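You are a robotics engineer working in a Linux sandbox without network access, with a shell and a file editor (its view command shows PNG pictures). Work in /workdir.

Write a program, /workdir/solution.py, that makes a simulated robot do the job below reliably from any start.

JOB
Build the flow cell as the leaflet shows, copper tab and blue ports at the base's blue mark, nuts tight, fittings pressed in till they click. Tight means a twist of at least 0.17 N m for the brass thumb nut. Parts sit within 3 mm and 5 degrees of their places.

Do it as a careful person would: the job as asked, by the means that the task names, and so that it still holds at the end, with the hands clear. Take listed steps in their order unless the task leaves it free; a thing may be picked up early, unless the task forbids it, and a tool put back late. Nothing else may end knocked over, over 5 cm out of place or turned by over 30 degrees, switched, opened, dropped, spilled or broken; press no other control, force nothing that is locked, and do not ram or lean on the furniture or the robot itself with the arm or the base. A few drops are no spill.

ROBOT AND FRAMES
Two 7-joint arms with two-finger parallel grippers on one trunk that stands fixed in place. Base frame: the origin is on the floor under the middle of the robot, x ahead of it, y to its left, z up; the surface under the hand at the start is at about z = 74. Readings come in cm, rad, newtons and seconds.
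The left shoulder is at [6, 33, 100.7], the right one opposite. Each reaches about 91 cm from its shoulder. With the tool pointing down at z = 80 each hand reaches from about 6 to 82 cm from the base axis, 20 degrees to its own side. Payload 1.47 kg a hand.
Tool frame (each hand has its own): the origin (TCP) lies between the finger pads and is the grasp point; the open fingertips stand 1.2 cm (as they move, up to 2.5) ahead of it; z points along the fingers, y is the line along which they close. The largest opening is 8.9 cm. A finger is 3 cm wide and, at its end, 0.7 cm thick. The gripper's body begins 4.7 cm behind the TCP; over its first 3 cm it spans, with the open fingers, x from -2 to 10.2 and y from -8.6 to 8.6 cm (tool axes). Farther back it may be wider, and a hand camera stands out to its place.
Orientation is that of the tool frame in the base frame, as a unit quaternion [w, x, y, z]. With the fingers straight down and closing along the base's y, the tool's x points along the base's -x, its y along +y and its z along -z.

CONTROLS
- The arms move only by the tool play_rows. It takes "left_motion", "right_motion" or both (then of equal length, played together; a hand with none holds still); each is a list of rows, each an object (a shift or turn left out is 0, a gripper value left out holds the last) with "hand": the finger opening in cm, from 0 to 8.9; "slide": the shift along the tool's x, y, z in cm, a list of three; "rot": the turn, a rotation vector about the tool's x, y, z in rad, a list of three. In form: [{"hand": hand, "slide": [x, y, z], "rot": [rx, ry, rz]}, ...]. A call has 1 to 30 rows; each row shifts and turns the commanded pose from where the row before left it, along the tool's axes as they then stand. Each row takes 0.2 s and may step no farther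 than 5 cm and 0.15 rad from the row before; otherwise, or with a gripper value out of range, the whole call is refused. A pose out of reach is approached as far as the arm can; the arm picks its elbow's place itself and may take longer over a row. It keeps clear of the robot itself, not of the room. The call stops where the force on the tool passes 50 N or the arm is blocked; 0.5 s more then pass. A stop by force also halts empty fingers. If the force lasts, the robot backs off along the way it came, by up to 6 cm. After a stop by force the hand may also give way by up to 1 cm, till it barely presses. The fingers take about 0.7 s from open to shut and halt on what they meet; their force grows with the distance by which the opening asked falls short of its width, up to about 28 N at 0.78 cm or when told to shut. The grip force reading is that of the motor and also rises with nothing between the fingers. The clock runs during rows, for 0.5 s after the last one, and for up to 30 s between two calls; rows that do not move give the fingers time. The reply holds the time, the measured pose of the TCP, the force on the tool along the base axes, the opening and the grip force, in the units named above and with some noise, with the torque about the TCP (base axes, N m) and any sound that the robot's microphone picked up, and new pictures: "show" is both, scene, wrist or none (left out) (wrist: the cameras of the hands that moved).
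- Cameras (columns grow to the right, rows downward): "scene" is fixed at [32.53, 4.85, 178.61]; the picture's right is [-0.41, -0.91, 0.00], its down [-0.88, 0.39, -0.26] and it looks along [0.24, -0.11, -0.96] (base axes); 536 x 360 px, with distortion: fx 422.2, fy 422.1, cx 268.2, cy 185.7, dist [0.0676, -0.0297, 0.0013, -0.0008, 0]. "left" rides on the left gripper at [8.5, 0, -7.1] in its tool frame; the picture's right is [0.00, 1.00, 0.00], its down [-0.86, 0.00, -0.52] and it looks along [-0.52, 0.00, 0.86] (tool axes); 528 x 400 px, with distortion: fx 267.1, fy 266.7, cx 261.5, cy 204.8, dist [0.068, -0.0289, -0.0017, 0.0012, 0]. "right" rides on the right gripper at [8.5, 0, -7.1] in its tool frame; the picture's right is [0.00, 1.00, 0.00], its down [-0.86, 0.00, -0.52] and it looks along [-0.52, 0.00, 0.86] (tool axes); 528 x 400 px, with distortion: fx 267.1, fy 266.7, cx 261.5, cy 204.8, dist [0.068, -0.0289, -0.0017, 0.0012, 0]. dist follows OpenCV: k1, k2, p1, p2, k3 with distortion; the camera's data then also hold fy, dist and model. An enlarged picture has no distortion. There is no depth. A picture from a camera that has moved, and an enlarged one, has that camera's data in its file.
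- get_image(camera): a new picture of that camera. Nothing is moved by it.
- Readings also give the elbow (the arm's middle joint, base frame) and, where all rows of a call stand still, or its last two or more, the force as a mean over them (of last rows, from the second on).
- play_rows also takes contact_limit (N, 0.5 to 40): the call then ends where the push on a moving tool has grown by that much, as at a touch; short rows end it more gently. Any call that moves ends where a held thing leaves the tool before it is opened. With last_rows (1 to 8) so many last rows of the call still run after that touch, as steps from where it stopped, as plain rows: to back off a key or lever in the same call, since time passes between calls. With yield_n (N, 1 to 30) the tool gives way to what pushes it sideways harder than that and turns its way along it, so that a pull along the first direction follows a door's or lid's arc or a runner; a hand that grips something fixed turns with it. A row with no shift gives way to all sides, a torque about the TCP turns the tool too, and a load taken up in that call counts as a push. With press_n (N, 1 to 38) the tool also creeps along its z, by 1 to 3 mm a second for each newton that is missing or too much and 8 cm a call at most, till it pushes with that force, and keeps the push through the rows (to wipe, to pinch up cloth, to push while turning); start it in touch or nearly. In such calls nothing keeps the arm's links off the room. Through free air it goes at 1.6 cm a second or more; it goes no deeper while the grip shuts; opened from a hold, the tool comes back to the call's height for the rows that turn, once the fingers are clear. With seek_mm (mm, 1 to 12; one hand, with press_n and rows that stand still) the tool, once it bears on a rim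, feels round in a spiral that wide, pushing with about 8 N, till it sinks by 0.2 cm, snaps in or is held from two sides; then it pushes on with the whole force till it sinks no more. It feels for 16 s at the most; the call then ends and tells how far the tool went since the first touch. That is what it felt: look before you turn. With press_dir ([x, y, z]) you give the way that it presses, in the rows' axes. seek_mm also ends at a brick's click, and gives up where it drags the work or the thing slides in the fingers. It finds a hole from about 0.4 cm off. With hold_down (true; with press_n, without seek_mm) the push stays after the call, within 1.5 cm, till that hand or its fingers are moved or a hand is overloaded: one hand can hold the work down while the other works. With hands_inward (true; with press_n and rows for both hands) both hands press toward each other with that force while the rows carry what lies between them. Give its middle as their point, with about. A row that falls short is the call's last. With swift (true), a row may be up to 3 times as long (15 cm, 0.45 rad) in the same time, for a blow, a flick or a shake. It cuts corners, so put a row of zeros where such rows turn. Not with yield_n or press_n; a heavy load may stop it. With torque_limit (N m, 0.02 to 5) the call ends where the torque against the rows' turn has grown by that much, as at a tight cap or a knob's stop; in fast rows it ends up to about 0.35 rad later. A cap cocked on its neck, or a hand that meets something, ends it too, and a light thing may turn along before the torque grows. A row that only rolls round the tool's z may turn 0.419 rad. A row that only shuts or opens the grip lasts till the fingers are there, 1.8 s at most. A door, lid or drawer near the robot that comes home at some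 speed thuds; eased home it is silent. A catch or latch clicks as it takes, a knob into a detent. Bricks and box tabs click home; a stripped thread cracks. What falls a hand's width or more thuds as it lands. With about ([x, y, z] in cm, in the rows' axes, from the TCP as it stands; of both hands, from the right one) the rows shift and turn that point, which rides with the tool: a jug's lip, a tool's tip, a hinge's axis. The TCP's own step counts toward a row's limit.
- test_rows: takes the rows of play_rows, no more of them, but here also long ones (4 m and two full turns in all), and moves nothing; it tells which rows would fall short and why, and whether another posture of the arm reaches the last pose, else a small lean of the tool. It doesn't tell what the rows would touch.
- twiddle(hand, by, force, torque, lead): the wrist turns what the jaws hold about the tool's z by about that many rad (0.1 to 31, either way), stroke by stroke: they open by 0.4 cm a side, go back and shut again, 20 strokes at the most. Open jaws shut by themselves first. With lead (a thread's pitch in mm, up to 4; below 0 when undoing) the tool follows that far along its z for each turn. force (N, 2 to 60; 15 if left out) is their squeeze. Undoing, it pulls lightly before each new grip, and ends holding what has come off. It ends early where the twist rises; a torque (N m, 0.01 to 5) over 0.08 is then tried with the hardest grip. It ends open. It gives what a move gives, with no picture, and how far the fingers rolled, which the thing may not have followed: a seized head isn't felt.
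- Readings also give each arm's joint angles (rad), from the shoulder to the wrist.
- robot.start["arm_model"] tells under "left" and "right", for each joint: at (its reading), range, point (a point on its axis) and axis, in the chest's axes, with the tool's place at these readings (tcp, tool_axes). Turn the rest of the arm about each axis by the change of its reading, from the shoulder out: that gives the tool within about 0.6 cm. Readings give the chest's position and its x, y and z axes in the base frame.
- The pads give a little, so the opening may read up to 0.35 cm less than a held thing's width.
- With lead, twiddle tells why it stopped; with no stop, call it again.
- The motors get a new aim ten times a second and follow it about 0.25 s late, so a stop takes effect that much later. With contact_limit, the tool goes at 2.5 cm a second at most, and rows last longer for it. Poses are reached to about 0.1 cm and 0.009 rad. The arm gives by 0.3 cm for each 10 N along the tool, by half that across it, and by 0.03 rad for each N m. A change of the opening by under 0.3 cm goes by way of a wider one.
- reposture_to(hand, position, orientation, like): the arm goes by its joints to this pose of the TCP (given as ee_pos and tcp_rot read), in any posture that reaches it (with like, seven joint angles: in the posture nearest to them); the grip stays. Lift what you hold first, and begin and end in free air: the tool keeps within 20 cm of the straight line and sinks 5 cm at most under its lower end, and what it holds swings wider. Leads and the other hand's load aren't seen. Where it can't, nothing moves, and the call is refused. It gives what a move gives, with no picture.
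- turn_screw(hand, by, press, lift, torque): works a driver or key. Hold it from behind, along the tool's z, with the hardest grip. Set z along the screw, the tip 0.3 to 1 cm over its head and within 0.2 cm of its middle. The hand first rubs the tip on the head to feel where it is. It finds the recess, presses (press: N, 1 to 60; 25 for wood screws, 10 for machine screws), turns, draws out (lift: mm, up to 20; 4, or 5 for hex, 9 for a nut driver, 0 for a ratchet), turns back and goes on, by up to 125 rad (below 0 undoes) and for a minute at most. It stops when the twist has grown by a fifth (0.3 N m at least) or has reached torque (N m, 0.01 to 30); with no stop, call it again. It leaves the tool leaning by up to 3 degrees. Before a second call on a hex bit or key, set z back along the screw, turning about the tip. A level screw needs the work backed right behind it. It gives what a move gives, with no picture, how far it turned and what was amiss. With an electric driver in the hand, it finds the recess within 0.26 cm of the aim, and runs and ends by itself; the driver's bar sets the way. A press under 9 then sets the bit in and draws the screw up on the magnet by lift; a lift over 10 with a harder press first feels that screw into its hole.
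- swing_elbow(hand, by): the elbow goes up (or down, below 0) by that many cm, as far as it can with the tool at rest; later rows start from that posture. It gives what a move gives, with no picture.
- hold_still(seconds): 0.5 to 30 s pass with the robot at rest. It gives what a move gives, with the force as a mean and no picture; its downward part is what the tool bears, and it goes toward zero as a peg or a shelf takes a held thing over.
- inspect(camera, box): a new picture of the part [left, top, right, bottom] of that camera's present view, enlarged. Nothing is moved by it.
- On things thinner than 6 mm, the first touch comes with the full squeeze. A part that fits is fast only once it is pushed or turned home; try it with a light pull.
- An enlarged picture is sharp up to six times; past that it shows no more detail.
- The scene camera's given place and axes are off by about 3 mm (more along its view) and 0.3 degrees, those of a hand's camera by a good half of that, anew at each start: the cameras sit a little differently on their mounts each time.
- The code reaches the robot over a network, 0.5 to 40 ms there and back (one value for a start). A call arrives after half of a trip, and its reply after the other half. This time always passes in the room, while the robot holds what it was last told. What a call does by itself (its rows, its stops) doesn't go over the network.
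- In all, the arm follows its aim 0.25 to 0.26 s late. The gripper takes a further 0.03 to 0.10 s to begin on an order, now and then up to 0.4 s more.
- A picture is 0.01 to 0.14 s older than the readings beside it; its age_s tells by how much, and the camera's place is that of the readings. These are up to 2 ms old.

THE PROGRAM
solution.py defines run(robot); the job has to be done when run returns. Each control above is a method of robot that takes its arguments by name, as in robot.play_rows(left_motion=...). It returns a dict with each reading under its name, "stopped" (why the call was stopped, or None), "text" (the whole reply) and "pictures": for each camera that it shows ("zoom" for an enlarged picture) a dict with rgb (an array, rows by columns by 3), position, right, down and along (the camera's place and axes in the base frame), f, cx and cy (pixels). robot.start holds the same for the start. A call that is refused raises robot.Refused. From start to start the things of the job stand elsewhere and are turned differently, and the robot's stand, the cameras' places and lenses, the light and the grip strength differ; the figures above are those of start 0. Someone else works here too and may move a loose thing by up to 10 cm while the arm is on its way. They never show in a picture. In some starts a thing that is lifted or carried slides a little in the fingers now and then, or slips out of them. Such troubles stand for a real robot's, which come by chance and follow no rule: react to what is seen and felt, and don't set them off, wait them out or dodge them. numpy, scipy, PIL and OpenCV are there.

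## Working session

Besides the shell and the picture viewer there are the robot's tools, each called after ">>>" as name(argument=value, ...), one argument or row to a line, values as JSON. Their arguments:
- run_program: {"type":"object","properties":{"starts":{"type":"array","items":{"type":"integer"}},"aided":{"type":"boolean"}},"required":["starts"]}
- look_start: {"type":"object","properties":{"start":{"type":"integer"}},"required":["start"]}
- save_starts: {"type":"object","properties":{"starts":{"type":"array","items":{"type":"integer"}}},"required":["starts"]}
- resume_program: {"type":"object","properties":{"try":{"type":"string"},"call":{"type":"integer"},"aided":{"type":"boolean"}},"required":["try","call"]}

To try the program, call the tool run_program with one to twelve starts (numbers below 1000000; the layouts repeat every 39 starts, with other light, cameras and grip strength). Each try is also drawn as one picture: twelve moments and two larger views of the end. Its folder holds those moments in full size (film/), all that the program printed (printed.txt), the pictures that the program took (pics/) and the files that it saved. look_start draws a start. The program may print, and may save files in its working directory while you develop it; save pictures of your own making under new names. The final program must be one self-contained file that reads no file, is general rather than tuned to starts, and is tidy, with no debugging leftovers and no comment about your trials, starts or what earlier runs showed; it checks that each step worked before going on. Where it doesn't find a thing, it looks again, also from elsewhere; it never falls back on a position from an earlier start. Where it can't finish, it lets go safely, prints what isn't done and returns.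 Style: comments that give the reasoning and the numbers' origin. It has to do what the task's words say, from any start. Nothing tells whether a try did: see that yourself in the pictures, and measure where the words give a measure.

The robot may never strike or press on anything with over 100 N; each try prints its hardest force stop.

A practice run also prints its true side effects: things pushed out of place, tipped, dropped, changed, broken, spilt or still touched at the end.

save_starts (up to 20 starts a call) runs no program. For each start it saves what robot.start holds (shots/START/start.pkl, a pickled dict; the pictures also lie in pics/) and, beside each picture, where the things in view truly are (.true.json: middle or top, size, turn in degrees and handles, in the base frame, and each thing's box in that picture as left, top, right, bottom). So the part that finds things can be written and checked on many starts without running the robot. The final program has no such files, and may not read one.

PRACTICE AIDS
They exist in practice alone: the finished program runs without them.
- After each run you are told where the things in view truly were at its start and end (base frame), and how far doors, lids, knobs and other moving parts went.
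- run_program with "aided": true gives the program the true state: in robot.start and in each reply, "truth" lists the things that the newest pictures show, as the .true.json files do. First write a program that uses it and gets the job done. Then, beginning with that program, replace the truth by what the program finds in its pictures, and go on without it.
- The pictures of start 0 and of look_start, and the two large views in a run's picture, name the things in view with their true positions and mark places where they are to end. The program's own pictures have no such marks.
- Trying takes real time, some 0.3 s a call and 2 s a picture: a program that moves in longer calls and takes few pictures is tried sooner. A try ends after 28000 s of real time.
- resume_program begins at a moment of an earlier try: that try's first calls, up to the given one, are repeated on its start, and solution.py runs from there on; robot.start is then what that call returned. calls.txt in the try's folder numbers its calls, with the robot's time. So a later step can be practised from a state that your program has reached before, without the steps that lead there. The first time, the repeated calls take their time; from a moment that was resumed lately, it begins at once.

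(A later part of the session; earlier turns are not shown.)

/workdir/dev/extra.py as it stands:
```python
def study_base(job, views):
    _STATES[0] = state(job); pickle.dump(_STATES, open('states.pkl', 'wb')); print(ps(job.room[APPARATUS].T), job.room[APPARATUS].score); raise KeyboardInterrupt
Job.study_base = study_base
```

>>> run_program(
  starts=[46,54,55,53,40,51,57,41,42,43,44,49],
)

```text
start 46: the program ran to its end; ended at 31 s after 22 calls; force stops 0; side effects: none; picture: runs/027_start46/film.png
truly, at the start (base frame, cm): cell base middle [53.3, -11.2, 78.2], turned -144.0 degrees; copper cathode middle [45.7, 17.7, 75.6], turned -179.0 degrees; black gasket middle [47.1, 9.7, 75.6], turned -179.0 degrees; white flow frame middle [68.0, 2.2, 75.9], turned 1.0 degrees; black gasket middle [57.6, 2.0, 75.6], turned 1.0 degrees; orange membrane middle [57.5, 10.0, 75.6], turned 1.0 degrees; black gasket middle [67.8, 10.2, 75.6], turned 1.0 degrees; white flow frame middle [47.2, 1.7, 75.9], turned -179.0 degrees; black gasket middle [57.3, 18.0, 75.6], turned 1.0 degrees; titanium anode middle [68.9, 18.2, 75.6], turned 1.0 degrees; carbon felt pad middle [39.5, -40.7, 74.5], turned 100.0 degrees; cell end plate middle [44.7, -28.4, 74.7], turned 136.0 degrees; brass thumb nut middle [68.4, -8.3, 74.8], turned 11.0 degrees; brass thumb nut middle [65.9, -21.7, 74.8], turned -164.0 degrees; brass thumb nut middle [64.3, -39.6, 74.8], turned 93.0 degrees; brass thumb nut middle [55.6, -40.6, 74.8], turned -74.0 degrees
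truly, at the end (base frame, cm): cell base middle [53.3, -11.2, 78.2], turned -144.0 degrees; copper cathode middle [45.7, 17.7, 75.6], turned -179.0 degrees; black gasket middle [47.1, 9.7, 75.6], turned -179.0 degrees; white flow frame middle [68.0, 2.2, 75.9], turned 1.0 degrees; black gasket middle [57.6, 2.0, 75.6], turned 1.0 degrees; orange membrane middle [57.5, 10.0, 75.6], turned 1.0 degrees; black gasket middle [67.8, 10.2, 75.6], turned 1.0 degrees; white flow frame middle [47.2, 1.7, 75.9], turned -179.0 degrees; black gasket middle [57.3, 18.0, 75.6], turned 1.0 degrees; titanium anode middle [68.9, 18.2, 75.6], turned 1.0 degrees; carbon felt pad middle [39.5, -40.7, 74.5], turned 100.0 degrees; cell end plate middle [44.7, -28.4, 74.7], turned 136.0 degrees; brass thumb nut middle [68.4, -8.3, 74.8], turned 11.0 degrees; brass thumb nut middle [65.9, -21.7, 74.8], turned -164.0 degrees; brass thumb nut middle [64.3, -39.6, 74.8], turned 93.0 degrees; brass thumb nut middle [55.6, -40.6, 74.8], turned -74.0 degrees
[22] (75.52 32.60 74.00 y-0.1 t0.0) 0.6407957702945055
om[APPARATUS].T), job.room[APPARATUS].score); raise KeyboardInterrupt
                                                                                                                                          ^^^^^^^^^^^^^^^^^^^^^^^
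KeyboardInterrupt

[22] sim 31 s, real 59 s, cpu 8 s

start 54: the program ran to its end; ended at 29 s after 24 calls; force stops 0; side effects: none; picture: runs/027_start54/film.png
truly, at the start (base frame, cm): cell base middle [60.6, -13.4, 78.2], turned -93.0 degrees; copper cathode middle [53.3, 22.5, 75.6], turned 173.0 degrees; black gasket middle [53.5, 14.4, 75.6], turned 173.0 degrees; white flow frame middle [73.1, 3.8, 75.9], turned -7.0 degrees; black gasket middle [62.8, 5.1, 75.6], turned -7.0 degrees; orange membrane middle [63.8, 13.1, 75.6], turned -7.0 degrees; black gasket middle [74.1, 11.7, 75.6], turned -7.0 degrees; white flow frame middle [52.5, 6.5, 75.9], turned 173.0 degrees; black gasket middle [64.8, 21.0, 75.6], turned -7.0 degrees; titanium anode middle [76.3, 19.5, 75.6], turned -7.0 degrees; carbon felt pad middle [53.9, -43.0, 74.5], turned -96.0 degrees; cell end plate middle [40.3, -22.8, 74.7], turned -130.0 degrees; brass thumb nut middle [58.3, -3.5, 74.8], turned -141.0 degrees; brass thumb nut middle [58.4, -26.5, 74.8], turned 64.0 degrees; brass thumb nut middle [70.3, -31.6, 74.8], turned -159.0 degrees; brass thumb nut middle [62.8, -35.5, 74.8], turned 96.0 degrees
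truly, at the end (base frame, cm): cell base middle [60.6, -13.4, 78.2], turned -93.0 degrees; copper cathode middle [53.3, 22.5, 75.6], turned 173.0 degrees; black gasket middle [53.5, 14.4, 75.6], turned 173.0 degrees; white flow frame middle [73.1, 3.8, 75.9], turned -7.0 degrees; black gasket middle [62.8, 5.1, 75.6], turned -7.0 degrees; orange membrane middle [63.8, 13.1, 75.6], turned -7.0 degrees; black gasket middle [74.1, 11.7, 75.6], turned -7.0 degrees; white flow frame middle [52.5, 6.5, 75.9], turned 173.0 degrees; black gasket middle [64.8, 21.0, 75.6], turned -7.0 degrees; titanium anode middle [76.3, 19.5, 75.6], turned -7.0 degrees; carbon felt pad middle [53.9, -43.0, 74.5], turned -96.0 degrees; cell end plate middle [40.3, -22.8, 74.7], turned -130.0 degrees; brass thumb nut middle [58.3, -3.5, 74.8], turned -141.0 degrees; brass thumb nut middle [58.4, -26.5, 74.8], turned 64.0 degrees; brass thumb nut middle [70.3, -31.6, 74.8], turned -159.0 degrees; brass thumb nut middle [62.8, -35.5, 74.8], turned 96.0 degrees
[24] (80.44 32.33 74.00 y-0.0 t0.0) 0.6874810647863867
om[APPARATUS].T), job.room[APPARATUS].score); raise KeyboardInterrupt
                                                                                                                                          ^^^^^^^^^^^^^^^^^^^^^^^
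KeyboardInterrupt

[24] sim 29 s, real 54 s, cpu 8 s

start 55: the program ran to its end; ended at 29 s after 22 calls; force stops 0; side effects: none; picture: runs/027_start55/film.png
truly, at the start (base frame, cm): cell base middle [63.8, -20.7, 78.2], turned 144.0 degrees; copper cathode middle [50.1, 9.7, 75.6], turned -180.0 degrees; black gasket middle [51.3, 1.7, 75.6], turned -180.0 degrees; white flow frame middle [72.1, -6.3, 75.9], turned 0.0 degrees; black gasket middle [61.7, -6.3, 75.6], turned 0.0 degrees; orange membrane middle [61.7, 1.7, 75.6], turned 0.0 degrees; black gasket middle [72.1, 1.7, 75.6], turned 0.0 degrees; white flow frame middle [51.3, -6.3, 75.9], turned -180.0 degrees; black gasket middle [61.7, 9.7, 75.6], turned 0.0 degrees; titanium anode middle [73.3, 9.7, 75.6], turned 0.0 degrees; carbon felt pad middle [54.5, -34.8, 74.5], turned -52.0 degrees; cell end plate middle [40.8, -26.8, 74.7], turned 61.0 degrees; brass thumb nut middle [60.2, -34.9, 74.8], turned 130.0 degrees; brass thumb nut middle [57.0, -43.7, 74.8], turned 88.0 degrees; brass thumb nut middle [40.5, -40.8, 74.8], turned 29.0 degrees; brass thumb nut middle [74.5, -50.6, 74.8], turned 147.0 degrees
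truly, at the end (base frame, cm): cell base middle [63.8, -20.7, 78.2], turned 144.0 degrees; copper cathode middle [50.1, 9.7, 75.6], turned -180.0 degrees; black gasket middle [51.3, 1.7, 75.6], turned -180.0 degrees; white flow frame middle [72.1, -6.3, 75.9], turned 0.0 degrees; black gasket middle [61.7, -6.3, 75.6], turned 0.0 degrees; orange membrane middle [61.7, 1.7, 75.6], turned 0.0 degrees; black gasket middle [72.1, 1.7, 75.6], turned 0.0 degrees; white flow frame middle [51.3, -6.3, 75.9], turned -180.0 degrees; black gasket middle [61.7, 9.7, 75.6], turned 0.0 degrees; titanium anode middle [73.3, 9.7, 75.6], turned 0.0 degrees; carbon felt pad middle [54.5, -34.8, 74.5], turned -52.0 degrees; cell end plate middle [40.8, -26.8, 74.7], turned 61.0 degrees; brass thumb nut middle [60.2, -34.9, 74.8], turned 130.0 degrees; brass thumb nut middle [57.0, -43.7, 74.8], turned 88.0 degrees; brass thumb nut middle [40.5, -40.8, 74.8], turned 29.0 degrees; brass thumb nut middle [74.5, -50.6, 74.8], turned 147.0 degrees
[22] (76.19 22.35 74.00 y-0.2 t0.0) 0.7127848866444014
om[APPARATUS].T), job.room[APPARATUS].score); raise KeyboardInterrupt
                                                                                                                                          ^^^^^^^^^^^^^^^^^^^^^^^
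KeyboardInterrupt

[22] sim 29 s, real 57 s, cpu 8 s

start 53: the program ran to its end; ended at 32 s after 24 calls; force stops 0; side effects: none; picture: runs/027_start53/film.png
truly, at the start (base frame, cm): cell base middle [58.6, -13.3, 78.2], turned -117.0 degrees; copper cathode middle [43.1, 15.5, 75.6], turned -166.0 degrees; black gasket middle [46.3, 8.0, 75.6], turned -166.0 degrees; white flow frame middle [68.4, 5.4, 75.9], turned 14.0 degrees; black gasket middle [58.3, 2.8, 75.6], turned 14.0 degrees; orange membrane middle [56.4, 10.6, 75.6], turned 14.0 degrees; black gasket middle [66.4, 13.2, 75.6], turned 14.0 degrees; white flow frame middle [48.3, 0.3, 75.9], turned -166.0 degrees; black gasket middle [54.4, 18.3, 75.6], turned 14.0 degrees; titanium anode middle [65.6, 21.2, 75.6], turned 14.0 degrees; carbon felt pad middle [38.9, -43.1, 74.5], turned -83.0 degrees; cell end plate middle [40.0, -16.9, 74.7], turned -166.0 degrees; brass thumb nut middle [71.3, -10.1, 74.8], turned -18.0 degrees; brass thumb nut middle [53.5, -26.6, 74.8], turned 46.0 degrees; brass thumb nut middle [65.8, -34.9, 74.8], turned -169.0 degrees; brass thumb nut middle [48.8, -35.3, 74.8], turned -154.0 degrees
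truly, at the end (base frame, cm): cell base middle [58.6, -13.3, 78.2], turned -117.0 degrees; copper cathode middle [43.1, 15.5, 75.6], turned -166.0 degrees; black gasket middle [46.3, 8.0, 75.6], turned -166.0 degrees; white flow frame middle [68.4, 5.4, 75.9], turned 14.0 degrees; black gasket middle [58.3, 2.8, 75.6], turned 14.0 degrees; orange membrane middle [56.4, 10.6, 75.6], turned 14.0 degrees; black gasket middle [66.4, 13.2, 75.6], turned 14.0 degrees; white flow frame middle [48.3, 0.3, 75.9], turned -166.0 degrees; black gasket middle [54.4, 18.3, 75.6], turned 14.0 degrees; titanium anode middle [65.6, 21.2, 75.6], turned 14.0 degrees; carbon felt pad middle [38.9, -43.1, 74.5], turned -83.0 degrees; cell end plate middle [40.0, -16.9, 74.7], turned -166.0 degrees; brass thumb nut middle [71.3, -10.1, 74.8], turned -18.0 degrees; brass thumb nut middle [53.5, -26.6, 74.8], turned 46.0 degrees; brass thumb nut middle [65.8, -34.9, 74.8], turned -169.0 degrees; brass thumb nut middle [48.8, -35.3, 74.8], turned -154.0 degrees
[24] (75.70 32.52 74.00 y0.0 t0.0) 0.7032036465435462
om[APPARATUS].T), job.room[APPARATUS].score); raise KeyboardInterrupt
                                                                                                                                          ^^^^^^^^^^^^^^^^^^^^^^^
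KeyboardInterrupt

[24] sim 32 s, real 52 s, cpu 12 s

start 40: the program ran to its end; ended at 32 s after 24 calls; force stops 0; side effects: none; picture: runs/027_start40/film.png
truly, at the start (base frame, cm): cell base middle [58.6, -14.4, 78.2], turned -47.0 degrees; copper cathode middle [50.4, 15.5, 75.6], turned 176.0 degrees; black gasket middle [51.1, 7.4, 75.6], turned 176.0 degrees; white flow frame middle [71.3, -1.9, 75.9], turned -4.0 degrees; black gasket middle [60.9, -1.2, 75.6], turned -4.0 degrees; orange membrane middle [61.5, 6.7, 75.6], turned -4.0 degrees; black gasket middle [71.8, 6.1, 75.6], turned -4.0 degrees; white flow frame middle [50.6, -0.6, 75.9], turned 176.0 degrees; black gasket middle [62.0, 14.7, 75.6], turned -4.0 degrees; titanium anode middle [73.5, 14.0, 75.6], turned -4.0 degrees; carbon felt pad middle [90.4, -35.9, 74.5], turned -79.0 degrees; cell end plate middle [44.3, -29.9, 74.7], turned 81.0 degrees; brass thumb nut middle [74.0, -16.3, 74.8], turned 48.0 degrees; brass thumb nut middle [57.3, -27.2, 74.8], turned -164.0 degrees; brass thumb nut middle [62.5, -38.3, 74.8], turned 143.0 degrees; brass thumb nut middle [65.6, -33.3, 74.8], turned 49.0 degrees
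truly, at the end (base frame, cm): cell base middle [58.6, -14.4, 78.2], turned -47.0 degrees; copper cathode middle [50.4, 15.5, 75.6], turned 176.0 degrees; black gasket middle [51.1, 7.4, 75.6], turned 176.0 degrees; white flow frame middle [71.3, -1.9, 75.9], turned -4.0 degrees; black gasket middle [60.9, -1.2, 75.6], turned -4.0 degrees; orange membrane middle [61.5, 6.7, 75.6], turned -4.0 degrees; black gasket middle [71.8, 6.1, 75.6], turned -4.0 degrees; white flow frame middle [50.6, -0.6, 75.9], turned 176.0 degrees; black gasket middle [62.0, 14.7, 75.6], turned -4.0 degrees; titanium anode middle [73.5, 14.0, 75.6], turned -4.0 degrees; carbon felt pad middle [90.4, -35.9, 74.5], turned -79.0 degrees; cell end plate middle [44.3, -29.9, 74.7], turned 81.0 degrees; brass thumb nut middle [74.0, -16.3, 74.8], turned 48.0 degrees; brass thumb nut middle [57.3, -27.2, 74.8], turned -164.0 degrees; brass thumb nut middle [62.5, -38.3, 74.8], turned 143.0 degrees; brass thumb nut middle [65.6, -33.3, 74.8], turned 49.0 degrees
[24] (80.46 32.42 74.00 y-0.1 t0.0) 0.7069512893415877
om[APPARATUS].T), job.room[APPARATUS].score); raise KeyboardInterrupt
                                                                                                                                          ^^^^^^^^^^^^^^^^^^^^^^^
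KeyboardInterrupt

[24] sim 32 s, real 59 s, cpu 8 s

start 51: the program ran to its end; ended at 27 s after 22 calls; force stops 0; side effects: none; picture: runs/027_start51/film.png
truly, at the start (base frame, cm): cell base middle [62.0, -20.8, 78.2], turned -91.0 degrees; copper cathode middle [45.5, 8.0, 75.6], turned -167.0 degrees; black gasket middle [48.4, 0.5, 75.6], turned -167.0 degrees; white flow frame middle [70.5, -2.8, 75.9], turned 13.0 degrees; black gasket middle [60.3, -5.1, 75.6], turned 13.0 degrees; orange membrane middle [58.6, 2.7, 75.6], turned 13.0 degrees; black gasket middle [68.7, 5.0, 75.6], turned 13.0 degrees; white flow frame middle [50.2, -7.3, 75.9], turned -167.0 degrees; black gasket middle [56.8, 10.5, 75.6], turned 13.0 degrees; titanium anode middle [68.1, 13.1, 75.6], turned 13.0 degrees; carbon felt pad middle [52.7, -42.8, 74.5], turned 46.0 degrees; cell end plate middle [44.9, -23.6, 74.7], turned -68.0 degrees; brass thumb nut middle [68.7, -30.4, 74.8], turned 4.0 degrees; brass thumb nut middle [62.8, -32.5, 74.8], turned 79.0 degrees; brass thumb nut middle [66.9, -37.3, 74.8], turned 98.0 degrees; brass thumb nut middle [82.3, -44.1, 74.8], turned 67.0 degrees
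truly, at the end (base frame, cm): cell base middle [62.0, -20.8, 78.2], turned -91.0 degrees; copper cathode middle [45.5, 8.0, 75.6], turned -167.0 degrees; black gasket middle [48.4, 0.5, 75.6], turned -167.0 degrees; white flow frame middle [70.5, -2.8, 75.9], turned 13.0 degrees; black gasket middle [60.3, -5.1, 75.6], turned 13.0 degrees; orange membrane middle [58.6, 2.7, 75.6], turned 13.0 degrees; black gasket middle [68.7, 5.0, 75.6], turned 13.0 degrees; white flow frame middle [50.2, -7.3, 75.9], turned -167.0 degrees; black gasket middle [56.8, 10.5, 75.6], turned 13.0 degrees; titanium anode middle [68.1, 13.1, 75.6], turned 13.0 degrees; carbon felt pad middle [52.7, -42.8, 74.5], turned 46.0 degrees; cell end plate middle [44.9, -23.6, 74.7], turned -68.0 degrees; brass thumb nut middle [68.7, -30.4, 74.8], turned 4.0 degrees; brass thumb nut middle [62.8, -32.5, 74.8], turned 79.0 degrees; brass thumb nut middle [66.9, -37.3, 74.8], turned 98.0 degrees; brass thumb nut middle [82.3, -44.1, 74.8], turned 67.0 degrees
[22] (80.66 22.54 74.00 y-0.1 t0.0) 0.6758738825936138
om[APPARATUS].T), job.room[APPARATUS].score); raise KeyboardInterrupt
                                                                                                                                          ^^^^^^^^^^^^^^^^^^^^^^^
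KeyboardInterrupt

[22] sim 27 s, real 44 s, cpu 7 s

start 57: the program ran to its end; ended at 28 s after 22 calls; force stops 0; side effects: none; picture: runs/027_start57/film.png
truly, at the start (base frame, cm): cell base middle [53.8, -11.3, 78.2], turned 4.0 degrees; copper cathode middle [54.9, 17.9, 75.6], turned 177.0 degrees; black gasket middle [55.7, 9.8, 75.6], turned 177.0 degrees; white flow frame middle [76.1, 0.8, 75.9], turned -3.0 degrees; black gasket middle [65.7, 1.3, 75.6], turned -3.0 degrees; orange membrane middle [66.1, 9.3, 75.6], turned -3.0 degrees; black gasket middle [76.5, 8.8, 75.6], turned -3.0 degrees; white flow frame middle [55.3, 1.8, 75.9], turned 177.0 degrees; black gasket middle [66.5, 17.3, 75.6], turned -3.0 degrees; titanium anode middle [78.1, 16.7, 75.6], turned -3.0 degrees; carbon felt pad middle [52.5, -41.3, 74.5], turned 9.0 degrees; cell end plate middle [45.3, -27.1, 74.7], turned 150.0 degrees; brass thumb nut middle [76.9, -12.8, 74.8], turned -58.0 degrees; brass thumb nut middle [62.8, -25.2, 74.8], turned 15.0 degrees; brass thumb nut middle [67.4, -40.6, 74.8], turned 71.0 degrees; brass thumb nut middle [75.9, -50.2, 74.8], turned 64.0 degrees
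truly, at the end (base frame, cm): cell base middle [53.8, -11.3, 78.2], turned 4.0 degrees; copper cathode middle [54.9, 17.9, 75.6], turned 177.0 degrees; black gasket middle [55.7, 9.8, 75.6], turned 177.0 degrees; white flow frame middle [76.1, 0.8, 75.9], turned -3.0 degrees; black gasket middle [65.7, 1.3, 75.6], turned -3.0 degrees; orange membrane middle [66.1, 9.3, 75.6], turned -3.0 degrees; black gasket middle [76.5, 8.8, 75.6], turned -3.0 degrees; white flow frame middle [55.3, 1.8, 75.9], turned 177.0 degrees; black gasket middle [66.5, 17.3, 75.6], turned -3.0 degrees; titanium anode middle [78.1, 16.7, 75.6], turned -3.0 degrees; carbon felt pad middle [52.5, -41.3, 74.5], turned 9.0 degrees; cell end plate middle [45.3, -27.1, 74.7], turned 150.0 degrees; brass thumb nut middle [76.9, -12.8, 74.8], turned -58.0 degrees; brass thumb nut middle [62.8, -25.2, 74.8], turned 15.0 degrees; brass thumb nut middle [67.4, -40.6, 74.8], turned 71.0 degrees; brass thumb nut middle [75.9, -50.2, 74.8], turned 64.0 degrees
[22] (80.48 27.45 74.00 y-0.3 t0.0) 0.6955679432805995
om[APPARATUS].T), job.room[APPARATUS].score); raise KeyboardInterrupt
                                                                                                                                          ^^^^^^^^^^^^^^^^^^^^^^^
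KeyboardInterrupt

[22] sim 28 s, real 47 s, cpu 7 s

start 41: the program ran to its end; ended at 31 s after 24 calls; force stops 0; side effects: none; picture: runs/027_start41/film.png
truly, at the start (base frame, cm): cell base middle [65.6, -9.5, 78.2], turned 18.0 degrees; copper cathode middle [51.2, 19.6, 75.6], turned 175.0 degrees; black gasket middle [51.7, 11.5, 75.6], turned 175.0 degrees; white flow frame middle [71.8, 1.8, 75.9], turned -5.0 degrees; black gasket middle [61.4, 2.7, 75.6], turned -5.0 degrees; orange membrane middle [62.1, 10.7, 75.6], turned -5.0 degrees; black gasket middle [72.4, 9.8, 75.6], turned -5.0 degrees; white flow frame middle [51.0, 3.5, 75.9], turned 175.0 degrees; black gasket middle [62.7, 18.6, 75.6], turned -5.0 degrees; titanium anode middle [74.3, 17.7, 75.6], turned -5.0 degrees; carbon felt pad middle [48.9, -34.8, 74.5], turned -63.0 degrees; cell end plate middle [47.2, -20.1, 74.7], turned -172.0 degrees; brass thumb nut middle [61.6, -20.2, 74.8], turned 99.0 degrees; brass thumb nut middle [57.5, -26.3, 74.8], turned 88.0 degrees; brass thumb nut middle [62.5, -31.0, 74.8], turned -1.0 degrees; brass thumb nut middle [54.6, -33.0, 74.8], turned 29.0 degrees
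truly, at the end (base frame, cm): cell base middle [65.6, -9.5, 78.2], turned 18.0 degrees; copper cathode middle [51.2, 19.6, 75.6], turned 175.0 degrees; black gasket middle [51.7, 11.5, 75.6], turned 175.0 degrees; white flow frame middle [71.8, 1.8, 75.9], turned -5.0 degrees; black gasket middle [61.4, 2.7, 75.6], turned -5.0 degrees; orange membrane middle [62.1, 10.7, 75.6], turned -5.0 degrees; black gasket middle [72.4, 9.8, 75.6], turned -5.0 degrees; white flow frame middle [51.0, 3.5, 75.9], turned 175.0 degrees; black gasket middle [62.7, 18.6, 75.6], turned -5.0 degrees; titanium anode middle [74.3, 17.7, 75.6], turned -5.0 degrees; carbon felt pad middle [48.9, -34.8, 74.5], turned -63.0 degrees; cell end plate middle [47.2, -20.1, 74.7], turned -172.0 degrees; brass thumb nut middle [61.6, -20.2, 74.8], turned 99.0 degrees; brass thumb nut middle [57.5, -26.3, 74.8], turned 88.0 degrees; brass thumb nut middle [62.5, -31.0, 74.8], turned -1.0 degrees; brass thumb nut middle [54.6, -33.0, 74.8], turned 29.0 degrees
[24] (76.07 32.30 74.00 y-0.1 t0.0) 0.6965117118003091
om[APPARATUS].T), job.room[APPARATUS].score); raise KeyboardInterrupt
                                                                                                                                          ^^^^^^^^^^^^^^^^^^^^^^^
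KeyboardInterrupt

[24] sim 31 s, real 52 s, cpu 11 s

start 42: the program ran to its end; ended at 30 s after 22 calls; force stops 0; side effects: none; picture: runs/027_start42/film.png
truly, at the start (base frame, cm): cell base middle [51.9, -13.2, 78.2], turned 10.0 degrees; copper cathode middle [51.1, 20.0, 75.6], turned 174.0 degrees; black gasket middle [51.5, 11.9, 75.6], turned 174.0 degrees; white flow frame middle [71.5, 2.0, 75.9], turned -6.0 degrees; black gasket middle [61.1, 3.0, 75.6], turned -6.0 degrees; orange membrane middle [61.9, 10.9, 75.6], turned -6.0 degrees; black gasket middle [72.2, 9.9, 75.6], turned -6.0 degrees; white flow frame middle [50.8, 4.0, 75.9], turned 174.0 degrees; black gasket middle [62.7, 18.9, 75.6], turned -6.0 degrees; titanium anode middle [74.2, 17.8, 75.6], turned -6.0 degrees; carbon felt pad middle [52.3, -41.8, 74.5], turned 22.0 degrees; cell end plate middle [40.4, -31.9, 74.7], turned 81.0 degrees; brass thumb nut middle [63.6, -11.6, 74.8], turned -94.0 degrees; brass thumb nut middle [62.2, -21.0, 74.8], turned 83.0 degrees; brass thumb nut middle [59.0, -31.8, 74.8], turned 100.0 degrees; brass thumb nut middle [51.7, -34.0, 74.8], turned 31.0 degrees
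truly, at the end (base frame, cm): cell base middle [51.9, -13.2, 78.2], turned 10.0 degrees; copper cathode middle [51.1, 20.0, 75.6], turned 174.0 degrees; black gasket middle [51.5, 11.9, 75.6], turned 174.0 degrees; white flow frame middle [71.5, 2.0, 75.9], turned -6.0 degrees; black gasket middle [61.1, 3.0, 75.6], turned -6.0 degrees; orange membrane middle [61.9, 10.9, 75.6], turned -6.0 degrees; black gasket middle [72.2, 9.9, 75.6], turned -6.0 degrees; white flow frame middle [50.8, 4.0, 75.9], turned 174.0 degrees; black gasket middle [62.7, 18.9, 75.6], turned -6.0 degrees; titanium anode middle [74.2, 17.8, 75.6], turned -6.0 degrees; carbon felt pad middle [52.3, -41.8, 74.5], turned 22.0 degrees; cell end plate middle [40.4, -31.9, 74.7], turned 81.0 degrees; brass thumb nut middle [63.6, -11.6, 74.8], turned -94.0 degrees; brass thumb nut middle [62.2, -21.0, 74.8], turned 83.0 degrees; brass thumb nut middle [59.0, -31.8, 74.8], turned 100.0 degrees; brass thumb nut middle [51.7, -34.0, 74.8], turned 31.0 degrees
[22] (75.60 32.30 74.00 y-0.1 t0.0) 0.6492651440479789
om[APPARATUS].T), job.room[APPARATUS].score); raise KeyboardInterrupt
                                                                                                                                          ^^^^^^^^^^^^^^^^^^^^^^^
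KeyboardInterrupt

[22] sim 30 s, real 56 s, cpu 11 s

start 43: the program ran to its end; ended at 26 s after 22 calls; force stops 0; side effects: none; picture: runs/027_start43/film.png
truly, at the start (base frame, cm): cell base middle [56.0, -7.9, 78.2], turned -89.0 degrees; copper cathode middle [51.2, 19.5, 75.6], turned -180.0 degrees; black gasket middle [52.4, 11.5, 75.6], turned -180.0 degrees; white flow frame middle [73.2, 3.5, 75.9], turned 0.0 degrees; black gasket middle [62.8, 3.5, 75.6], turned 0.0 degrees; orange membrane middle [62.8, 11.5, 75.6], turned 0.0 degrees; black gasket middle [73.2, 11.5, 75.6], turned 0.0 degrees; white flow frame middle [52.4, 3.5, 75.9], turned -180.0 degrees; black gasket middle [62.8, 19.5, 75.6], turned 0.0 degrees; titanium anode middle [74.4, 19.5, 75.6], turned 0.0 degrees; carbon felt pad middle [58.3, -32.2, 74.5], turned -36.0 degrees; cell end plate middle [38.9, -8.8, 74.7], turned -56.0 degrees; brass thumb nut middle [63.9, -16.8, 74.8], turned 76.0 degrees; brass thumb nut middle [51.7, -28.2, 74.8], turned 86.0 degrees; brass thumb nut middle [66.7, -41.8, 74.8], turned 88.0 degrees; brass thumb nut middle [52.7, -37.7, 74.8], turned -168.0 degrees
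truly, at the end (base frame, cm): cell base middle [56.0, -7.9, 78.2], turned -89.0 degrees; copper cathode middle [51.2, 19.5, 75.6], turned -180.0 degrees; black gasket middle [52.4, 11.5, 75.6], turned -180.0 degrees; white flow frame middle [73.2, 3.5, 75.9], turned 0.0 degrees; black gasket middle [62.8, 3.5, 75.6], turned 0.0 degrees; orange membrane middle [62.8, 11.5, 75.6], turned 0.0 degrees; black gasket middle [73.2, 11.5, 75.6], turned 0.0 degrees; white flow frame middle [52.4, 3.5, 75.9], turned -180.0 degrees; black gasket middle [62.8, 19.5, 75.6], turned 0.0 degrees; titanium anode middle [74.4, 19.5, 75.6], turned 0.0 degrees; carbon felt pad middle [58.3, -32.2, 74.5], turned -36.0 degrees; cell end plate middle [38.9, -8.8, 74.7], turned -56.0 degrees; brass thumb nut middle [63.9, -16.8, 74.8], turned 76.0 degrees; brass thumb nut middle [51.7, -28.2, 74.8], turned 86.0 degrees; brass thumb nut middle [66.7, -41.8, 74.8], turned 88.0 degrees; blue hose fitting middle [63.8, -30.2, 75.8], turned -94.0 degrees
[22] (76.11 32.35 74.00 y-0.2 t0.0) 0.6951649983569804
om[APPARATUS].T), job.room[APPARATUS].score); raise KeyboardInterrupt
                                                                                                                                          ^^^^^^^^^^^^^^^^^^^^^^^
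KeyboardInterrupt

[22] sim 26 s, real 39 s, cpu 8 s

start 44: the program ran to its end; ended at 76 s after 62 calls; force stops 0; side effects: none; picture: runs/027_start44/film.png
truly, at the start (base frame, cm): cell base middle [51.7, -10.4, 78.2], turned 167.0 degrees; copper cathode middle [43.1, 23.6, 75.6], turned 176.0 degrees; black gasket middle [43.8, 15.5, 75.6], turned 176.0 degrees; white flow frame middle [64.0, 6.1, 75.9], turned -4.0 degrees; black gasket middle [53.6, 6.8, 75.6], turned -4.0 degrees; orange membrane middle [54.1, 14.8, 75.6], turned -4.0 degrees; black gasket middle [64.5, 14.1, 75.6], turned -4.0 degrees; white flow frame middle [43.2, 7.5, 75.9], turned 176.0 degrees; black gasket middle [54.7, 22.8, 75.6], turned -4.0 degrees; titanium anode middle [66.3, 22.0, 75.6], turned -4.0 degrees; carbon felt pad middle [56.1, -37.4, 74.5], turned 177.0 degrees; cell end plate middle [50.7, -25.4, 74.7], turned -112.0 degrees; brass thumb nut middle [70.2, -13.8, 74.8], turned -78.0 degrees; brass thumb nut middle [61.2, -22.7, 74.8], turned 69.0 degrees; brass thumb nut middle [60.5, -32.2, 74.8], turned 104.0 degrees; brass thumb nut middle [63.7, -37.1, 74.8], turned 2.0 degrees
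truly, at the end (base frame, cm): cell base middle [51.7, -10.4, 78.2], turned 167.0 degrees; copper cathode middle [43.1, 23.6, 75.6], turned 176.0 degrees; black gasket middle [43.8, 15.5, 75.6], turned 176.0 degrees; white flow frame middle [64.0, 6.1, 75.9], turned -4.0 degrees; black gasket middle [53.6, 6.8, 75.6], turned -4.0 degrees; orange membrane middle [54.1, 14.8, 75.6], turned -4.0 degrees; black gasket middle [64.5, 14.1, 75.6], turned -4.0 degrees; white flow frame middle [43.2, 7.5, 75.9], turned 176.0 degrees; black gasket middle [54.7, 22.8, 75.6], turned -4.0 degrees; titanium anode middle [66.3, 22.0, 75.6], turned -4.0 degrees; carbon felt pad middle [56.1, -37.4, 74.5], turned 177.0 degrees; cell end plate middle [50.7, -25.4, 74.7], turned -112.0 degrees; brass thumb nut middle [70.2, -13.8, 74.8], turned -78.0 degrees; brass thumb nut middle [61.2, -22.7, 74.8], turned 69.0 degrees; brass thumb nut middle [60.5, -32.2, 74.8], turned 104.0 degrees; brass thumb nut middle [63.7, -37.1, 74.8], turned 2.0 degrees
[22] the apparatus was not found; looking again
[42] the apparatus was not found; looking again
[62] (75.92 32.40 74.00 y-0.1 t0.0) 0.6544411492976685
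om[APPARATUS].T), job.room[APPARATUS].score); raise KeyboardInterrupt
                                                                                                                                          ^^^^^^^^^^^^^^^^^^^^^^^
KeyboardInterrupt

[62] sim 76 s, real 123 s, cpu 19 s

start 49: the program ran to its end; ended at 28 s after 22 calls; force stops 0; side effects: none; picture: runs/027_start49/film.png
truly, at the start (base frame, cm): cell base middle [63.7, -8.7, 78.2], turned 162.0 degrees; copper cathode middle [50.0, 23.5, 75.6], turned 175.0 degrees; black gasket middle [50.4, 15.4, 75.6], turned 175.0 degrees; white flow frame middle [70.4, 5.4, 75.9], turned -5.0 degrees; black gasket middle [60.0, 6.4, 75.6], turned -5.0 degrees; orange membrane middle [60.8, 14.4, 75.6], turned -5.0 degrees; black gasket middle [71.1, 13.4, 75.6], turned -5.0 degrees; white flow frame middle [49.7, 7.4, 75.9], turned 175.0 degrees; black gasket middle [61.5, 22.4, 75.6], turned -5.0 degrees; titanium anode middle [73.1, 21.3, 75.6], turned -5.0 degrees; carbon felt pad middle [45.1, -27.4, 74.5], turned 149.0 degrees; cell end plate middle [43.6, -15.0, 74.7], turned -138.0 degrees; brass thumb nut middle [54.6, -21.9, 74.8], turned -59.0 degrees; brass thumb nut middle [51.8, -29.5, 74.8], turned 89.0 degrees; brass thumb nut middle [64.0, -27.2, 74.8], turned 177.0 degrees; brass thumb nut middle [55.3, -34.3, 74.8], turned 32.0 degrees
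truly, at the end (base frame, cm): cell base middle [63.7, -8.7, 78.2], turned 162.0 degrees; copper cathode middle [50.0, 23.5, 75.6], turned 175.0 degrees; black gasket middle [50.4, 15.4, 75.6], turned 175.0 degrees; white flow frame middle [70.4, 5.4, 75.9], turned -5.0 degrees; black gasket middle [60.0, 6.4, 75.6], turned -5.0 degrees; orange membrane middle [60.8, 14.4, 75.6], turned -5.0 degrees; black gasket middle [71.1, 13.4, 75.6], turned -5.0 degrees; white flow frame middle [49.7, 7.4, 75.9], turned 175.0 degrees; black gasket middle [61.5, 22.4, 75.6], turned -5.0 degrees; titanium anode middle [73.1, 21.3, 75.6], turned -5.0 degrees; carbon felt pad middle [45.1, -27.4, 74.5], turned 149.0 degrees; cell end plate middle [43.6, -15.0, 74.7], turned -138.0 degrees; brass thumb nut middle [54.6, -21.9, 74.8], turned -59.0 degrees; brass thumb nut middle [51.8, -29.5, 74.8], turned 89.0 degrees; brass thumb nut middle [64.0, -27.2, 74.8], turned 177.0 degrees; brass thumb nut middle [55.3, -34.3, 74.8], turned 32.0 degrees
[22] (75.50 32.42 74.00 y-0.1 t0.0) 0.7042528278344233
om[APPARATUS].T), job.room[APPARATUS].score); raise KeyboardInterrupt
                                                                                                                                          ^^^^^^^^^^^^^^^^^^^^^^^
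KeyboardInterrupt

[22] sim 28 s, real 47 s, cpu 7 s
```

```bash
cd /workdir && ls && wc -l src/*.py && ls dev tools && cat tools/mk.sh && cat tools/ed.py
```

```text
__pycache__
data
dev
pics
runs
shots
solution.py
src
src_021
src_024
start0
tools
   383 src/p1_shapes.py
   236 src/p2_vision.py
   247 src/p3_finding.py
   204 src/p4_strays.py
   277 src/p5_arm.py
   274 src/p6_plan.py
   373 src/p7_bench.py
   290 src/p8_job.py
  2284 total
dev:
e1.py
e10.py
e2.py
e3.py
e4.py
e5.py
e6.py
e7.py
e8.py
e9.py
extra.py
head.py
hook.py
inject.py
lib0.py

tools:
case.py
dry.py
ed.py
ev.sh
geo.py
ls.sh
mk.sh
mock.py
mockall.sh
off.py
pic.py
pk.py
sheet.py
shove_test.py
smoke.py
#!/bin/bash
# mk.sh final | mk.sh "<python expr of i,name>" [states.pkl step]
cd /workdir
cat src/p*.py > solution.py
if [ "$1" != final ]; then
  cat dev/hook.py >> solution.py
  echo "WANT = lambda i, name: ${1:-True}" >> solution.py
  if [ -n "$2" ]; then echo "RESUME = ('$2', $3)" >> solution.py; else echo "RESUME = None" >> solution.py; fi
  [ -f dev/extra.py ] && cat dev/extra.py >> solution.py
fi
python3 -m py_compile solution.py && wc -l solution.py
def sub(f,a,b,n=1):
    f='/workdir/src/'+[x for x in __import__('os').listdir('/workdir/src') if x.startswith('p%d'%f)][0]
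    s=open(f).read(); assert s.count(a)>=1,(f,a); assert n==0 or s.count(a)==1,('many',a); open(f,'w').write(s.replace(a,b))
```

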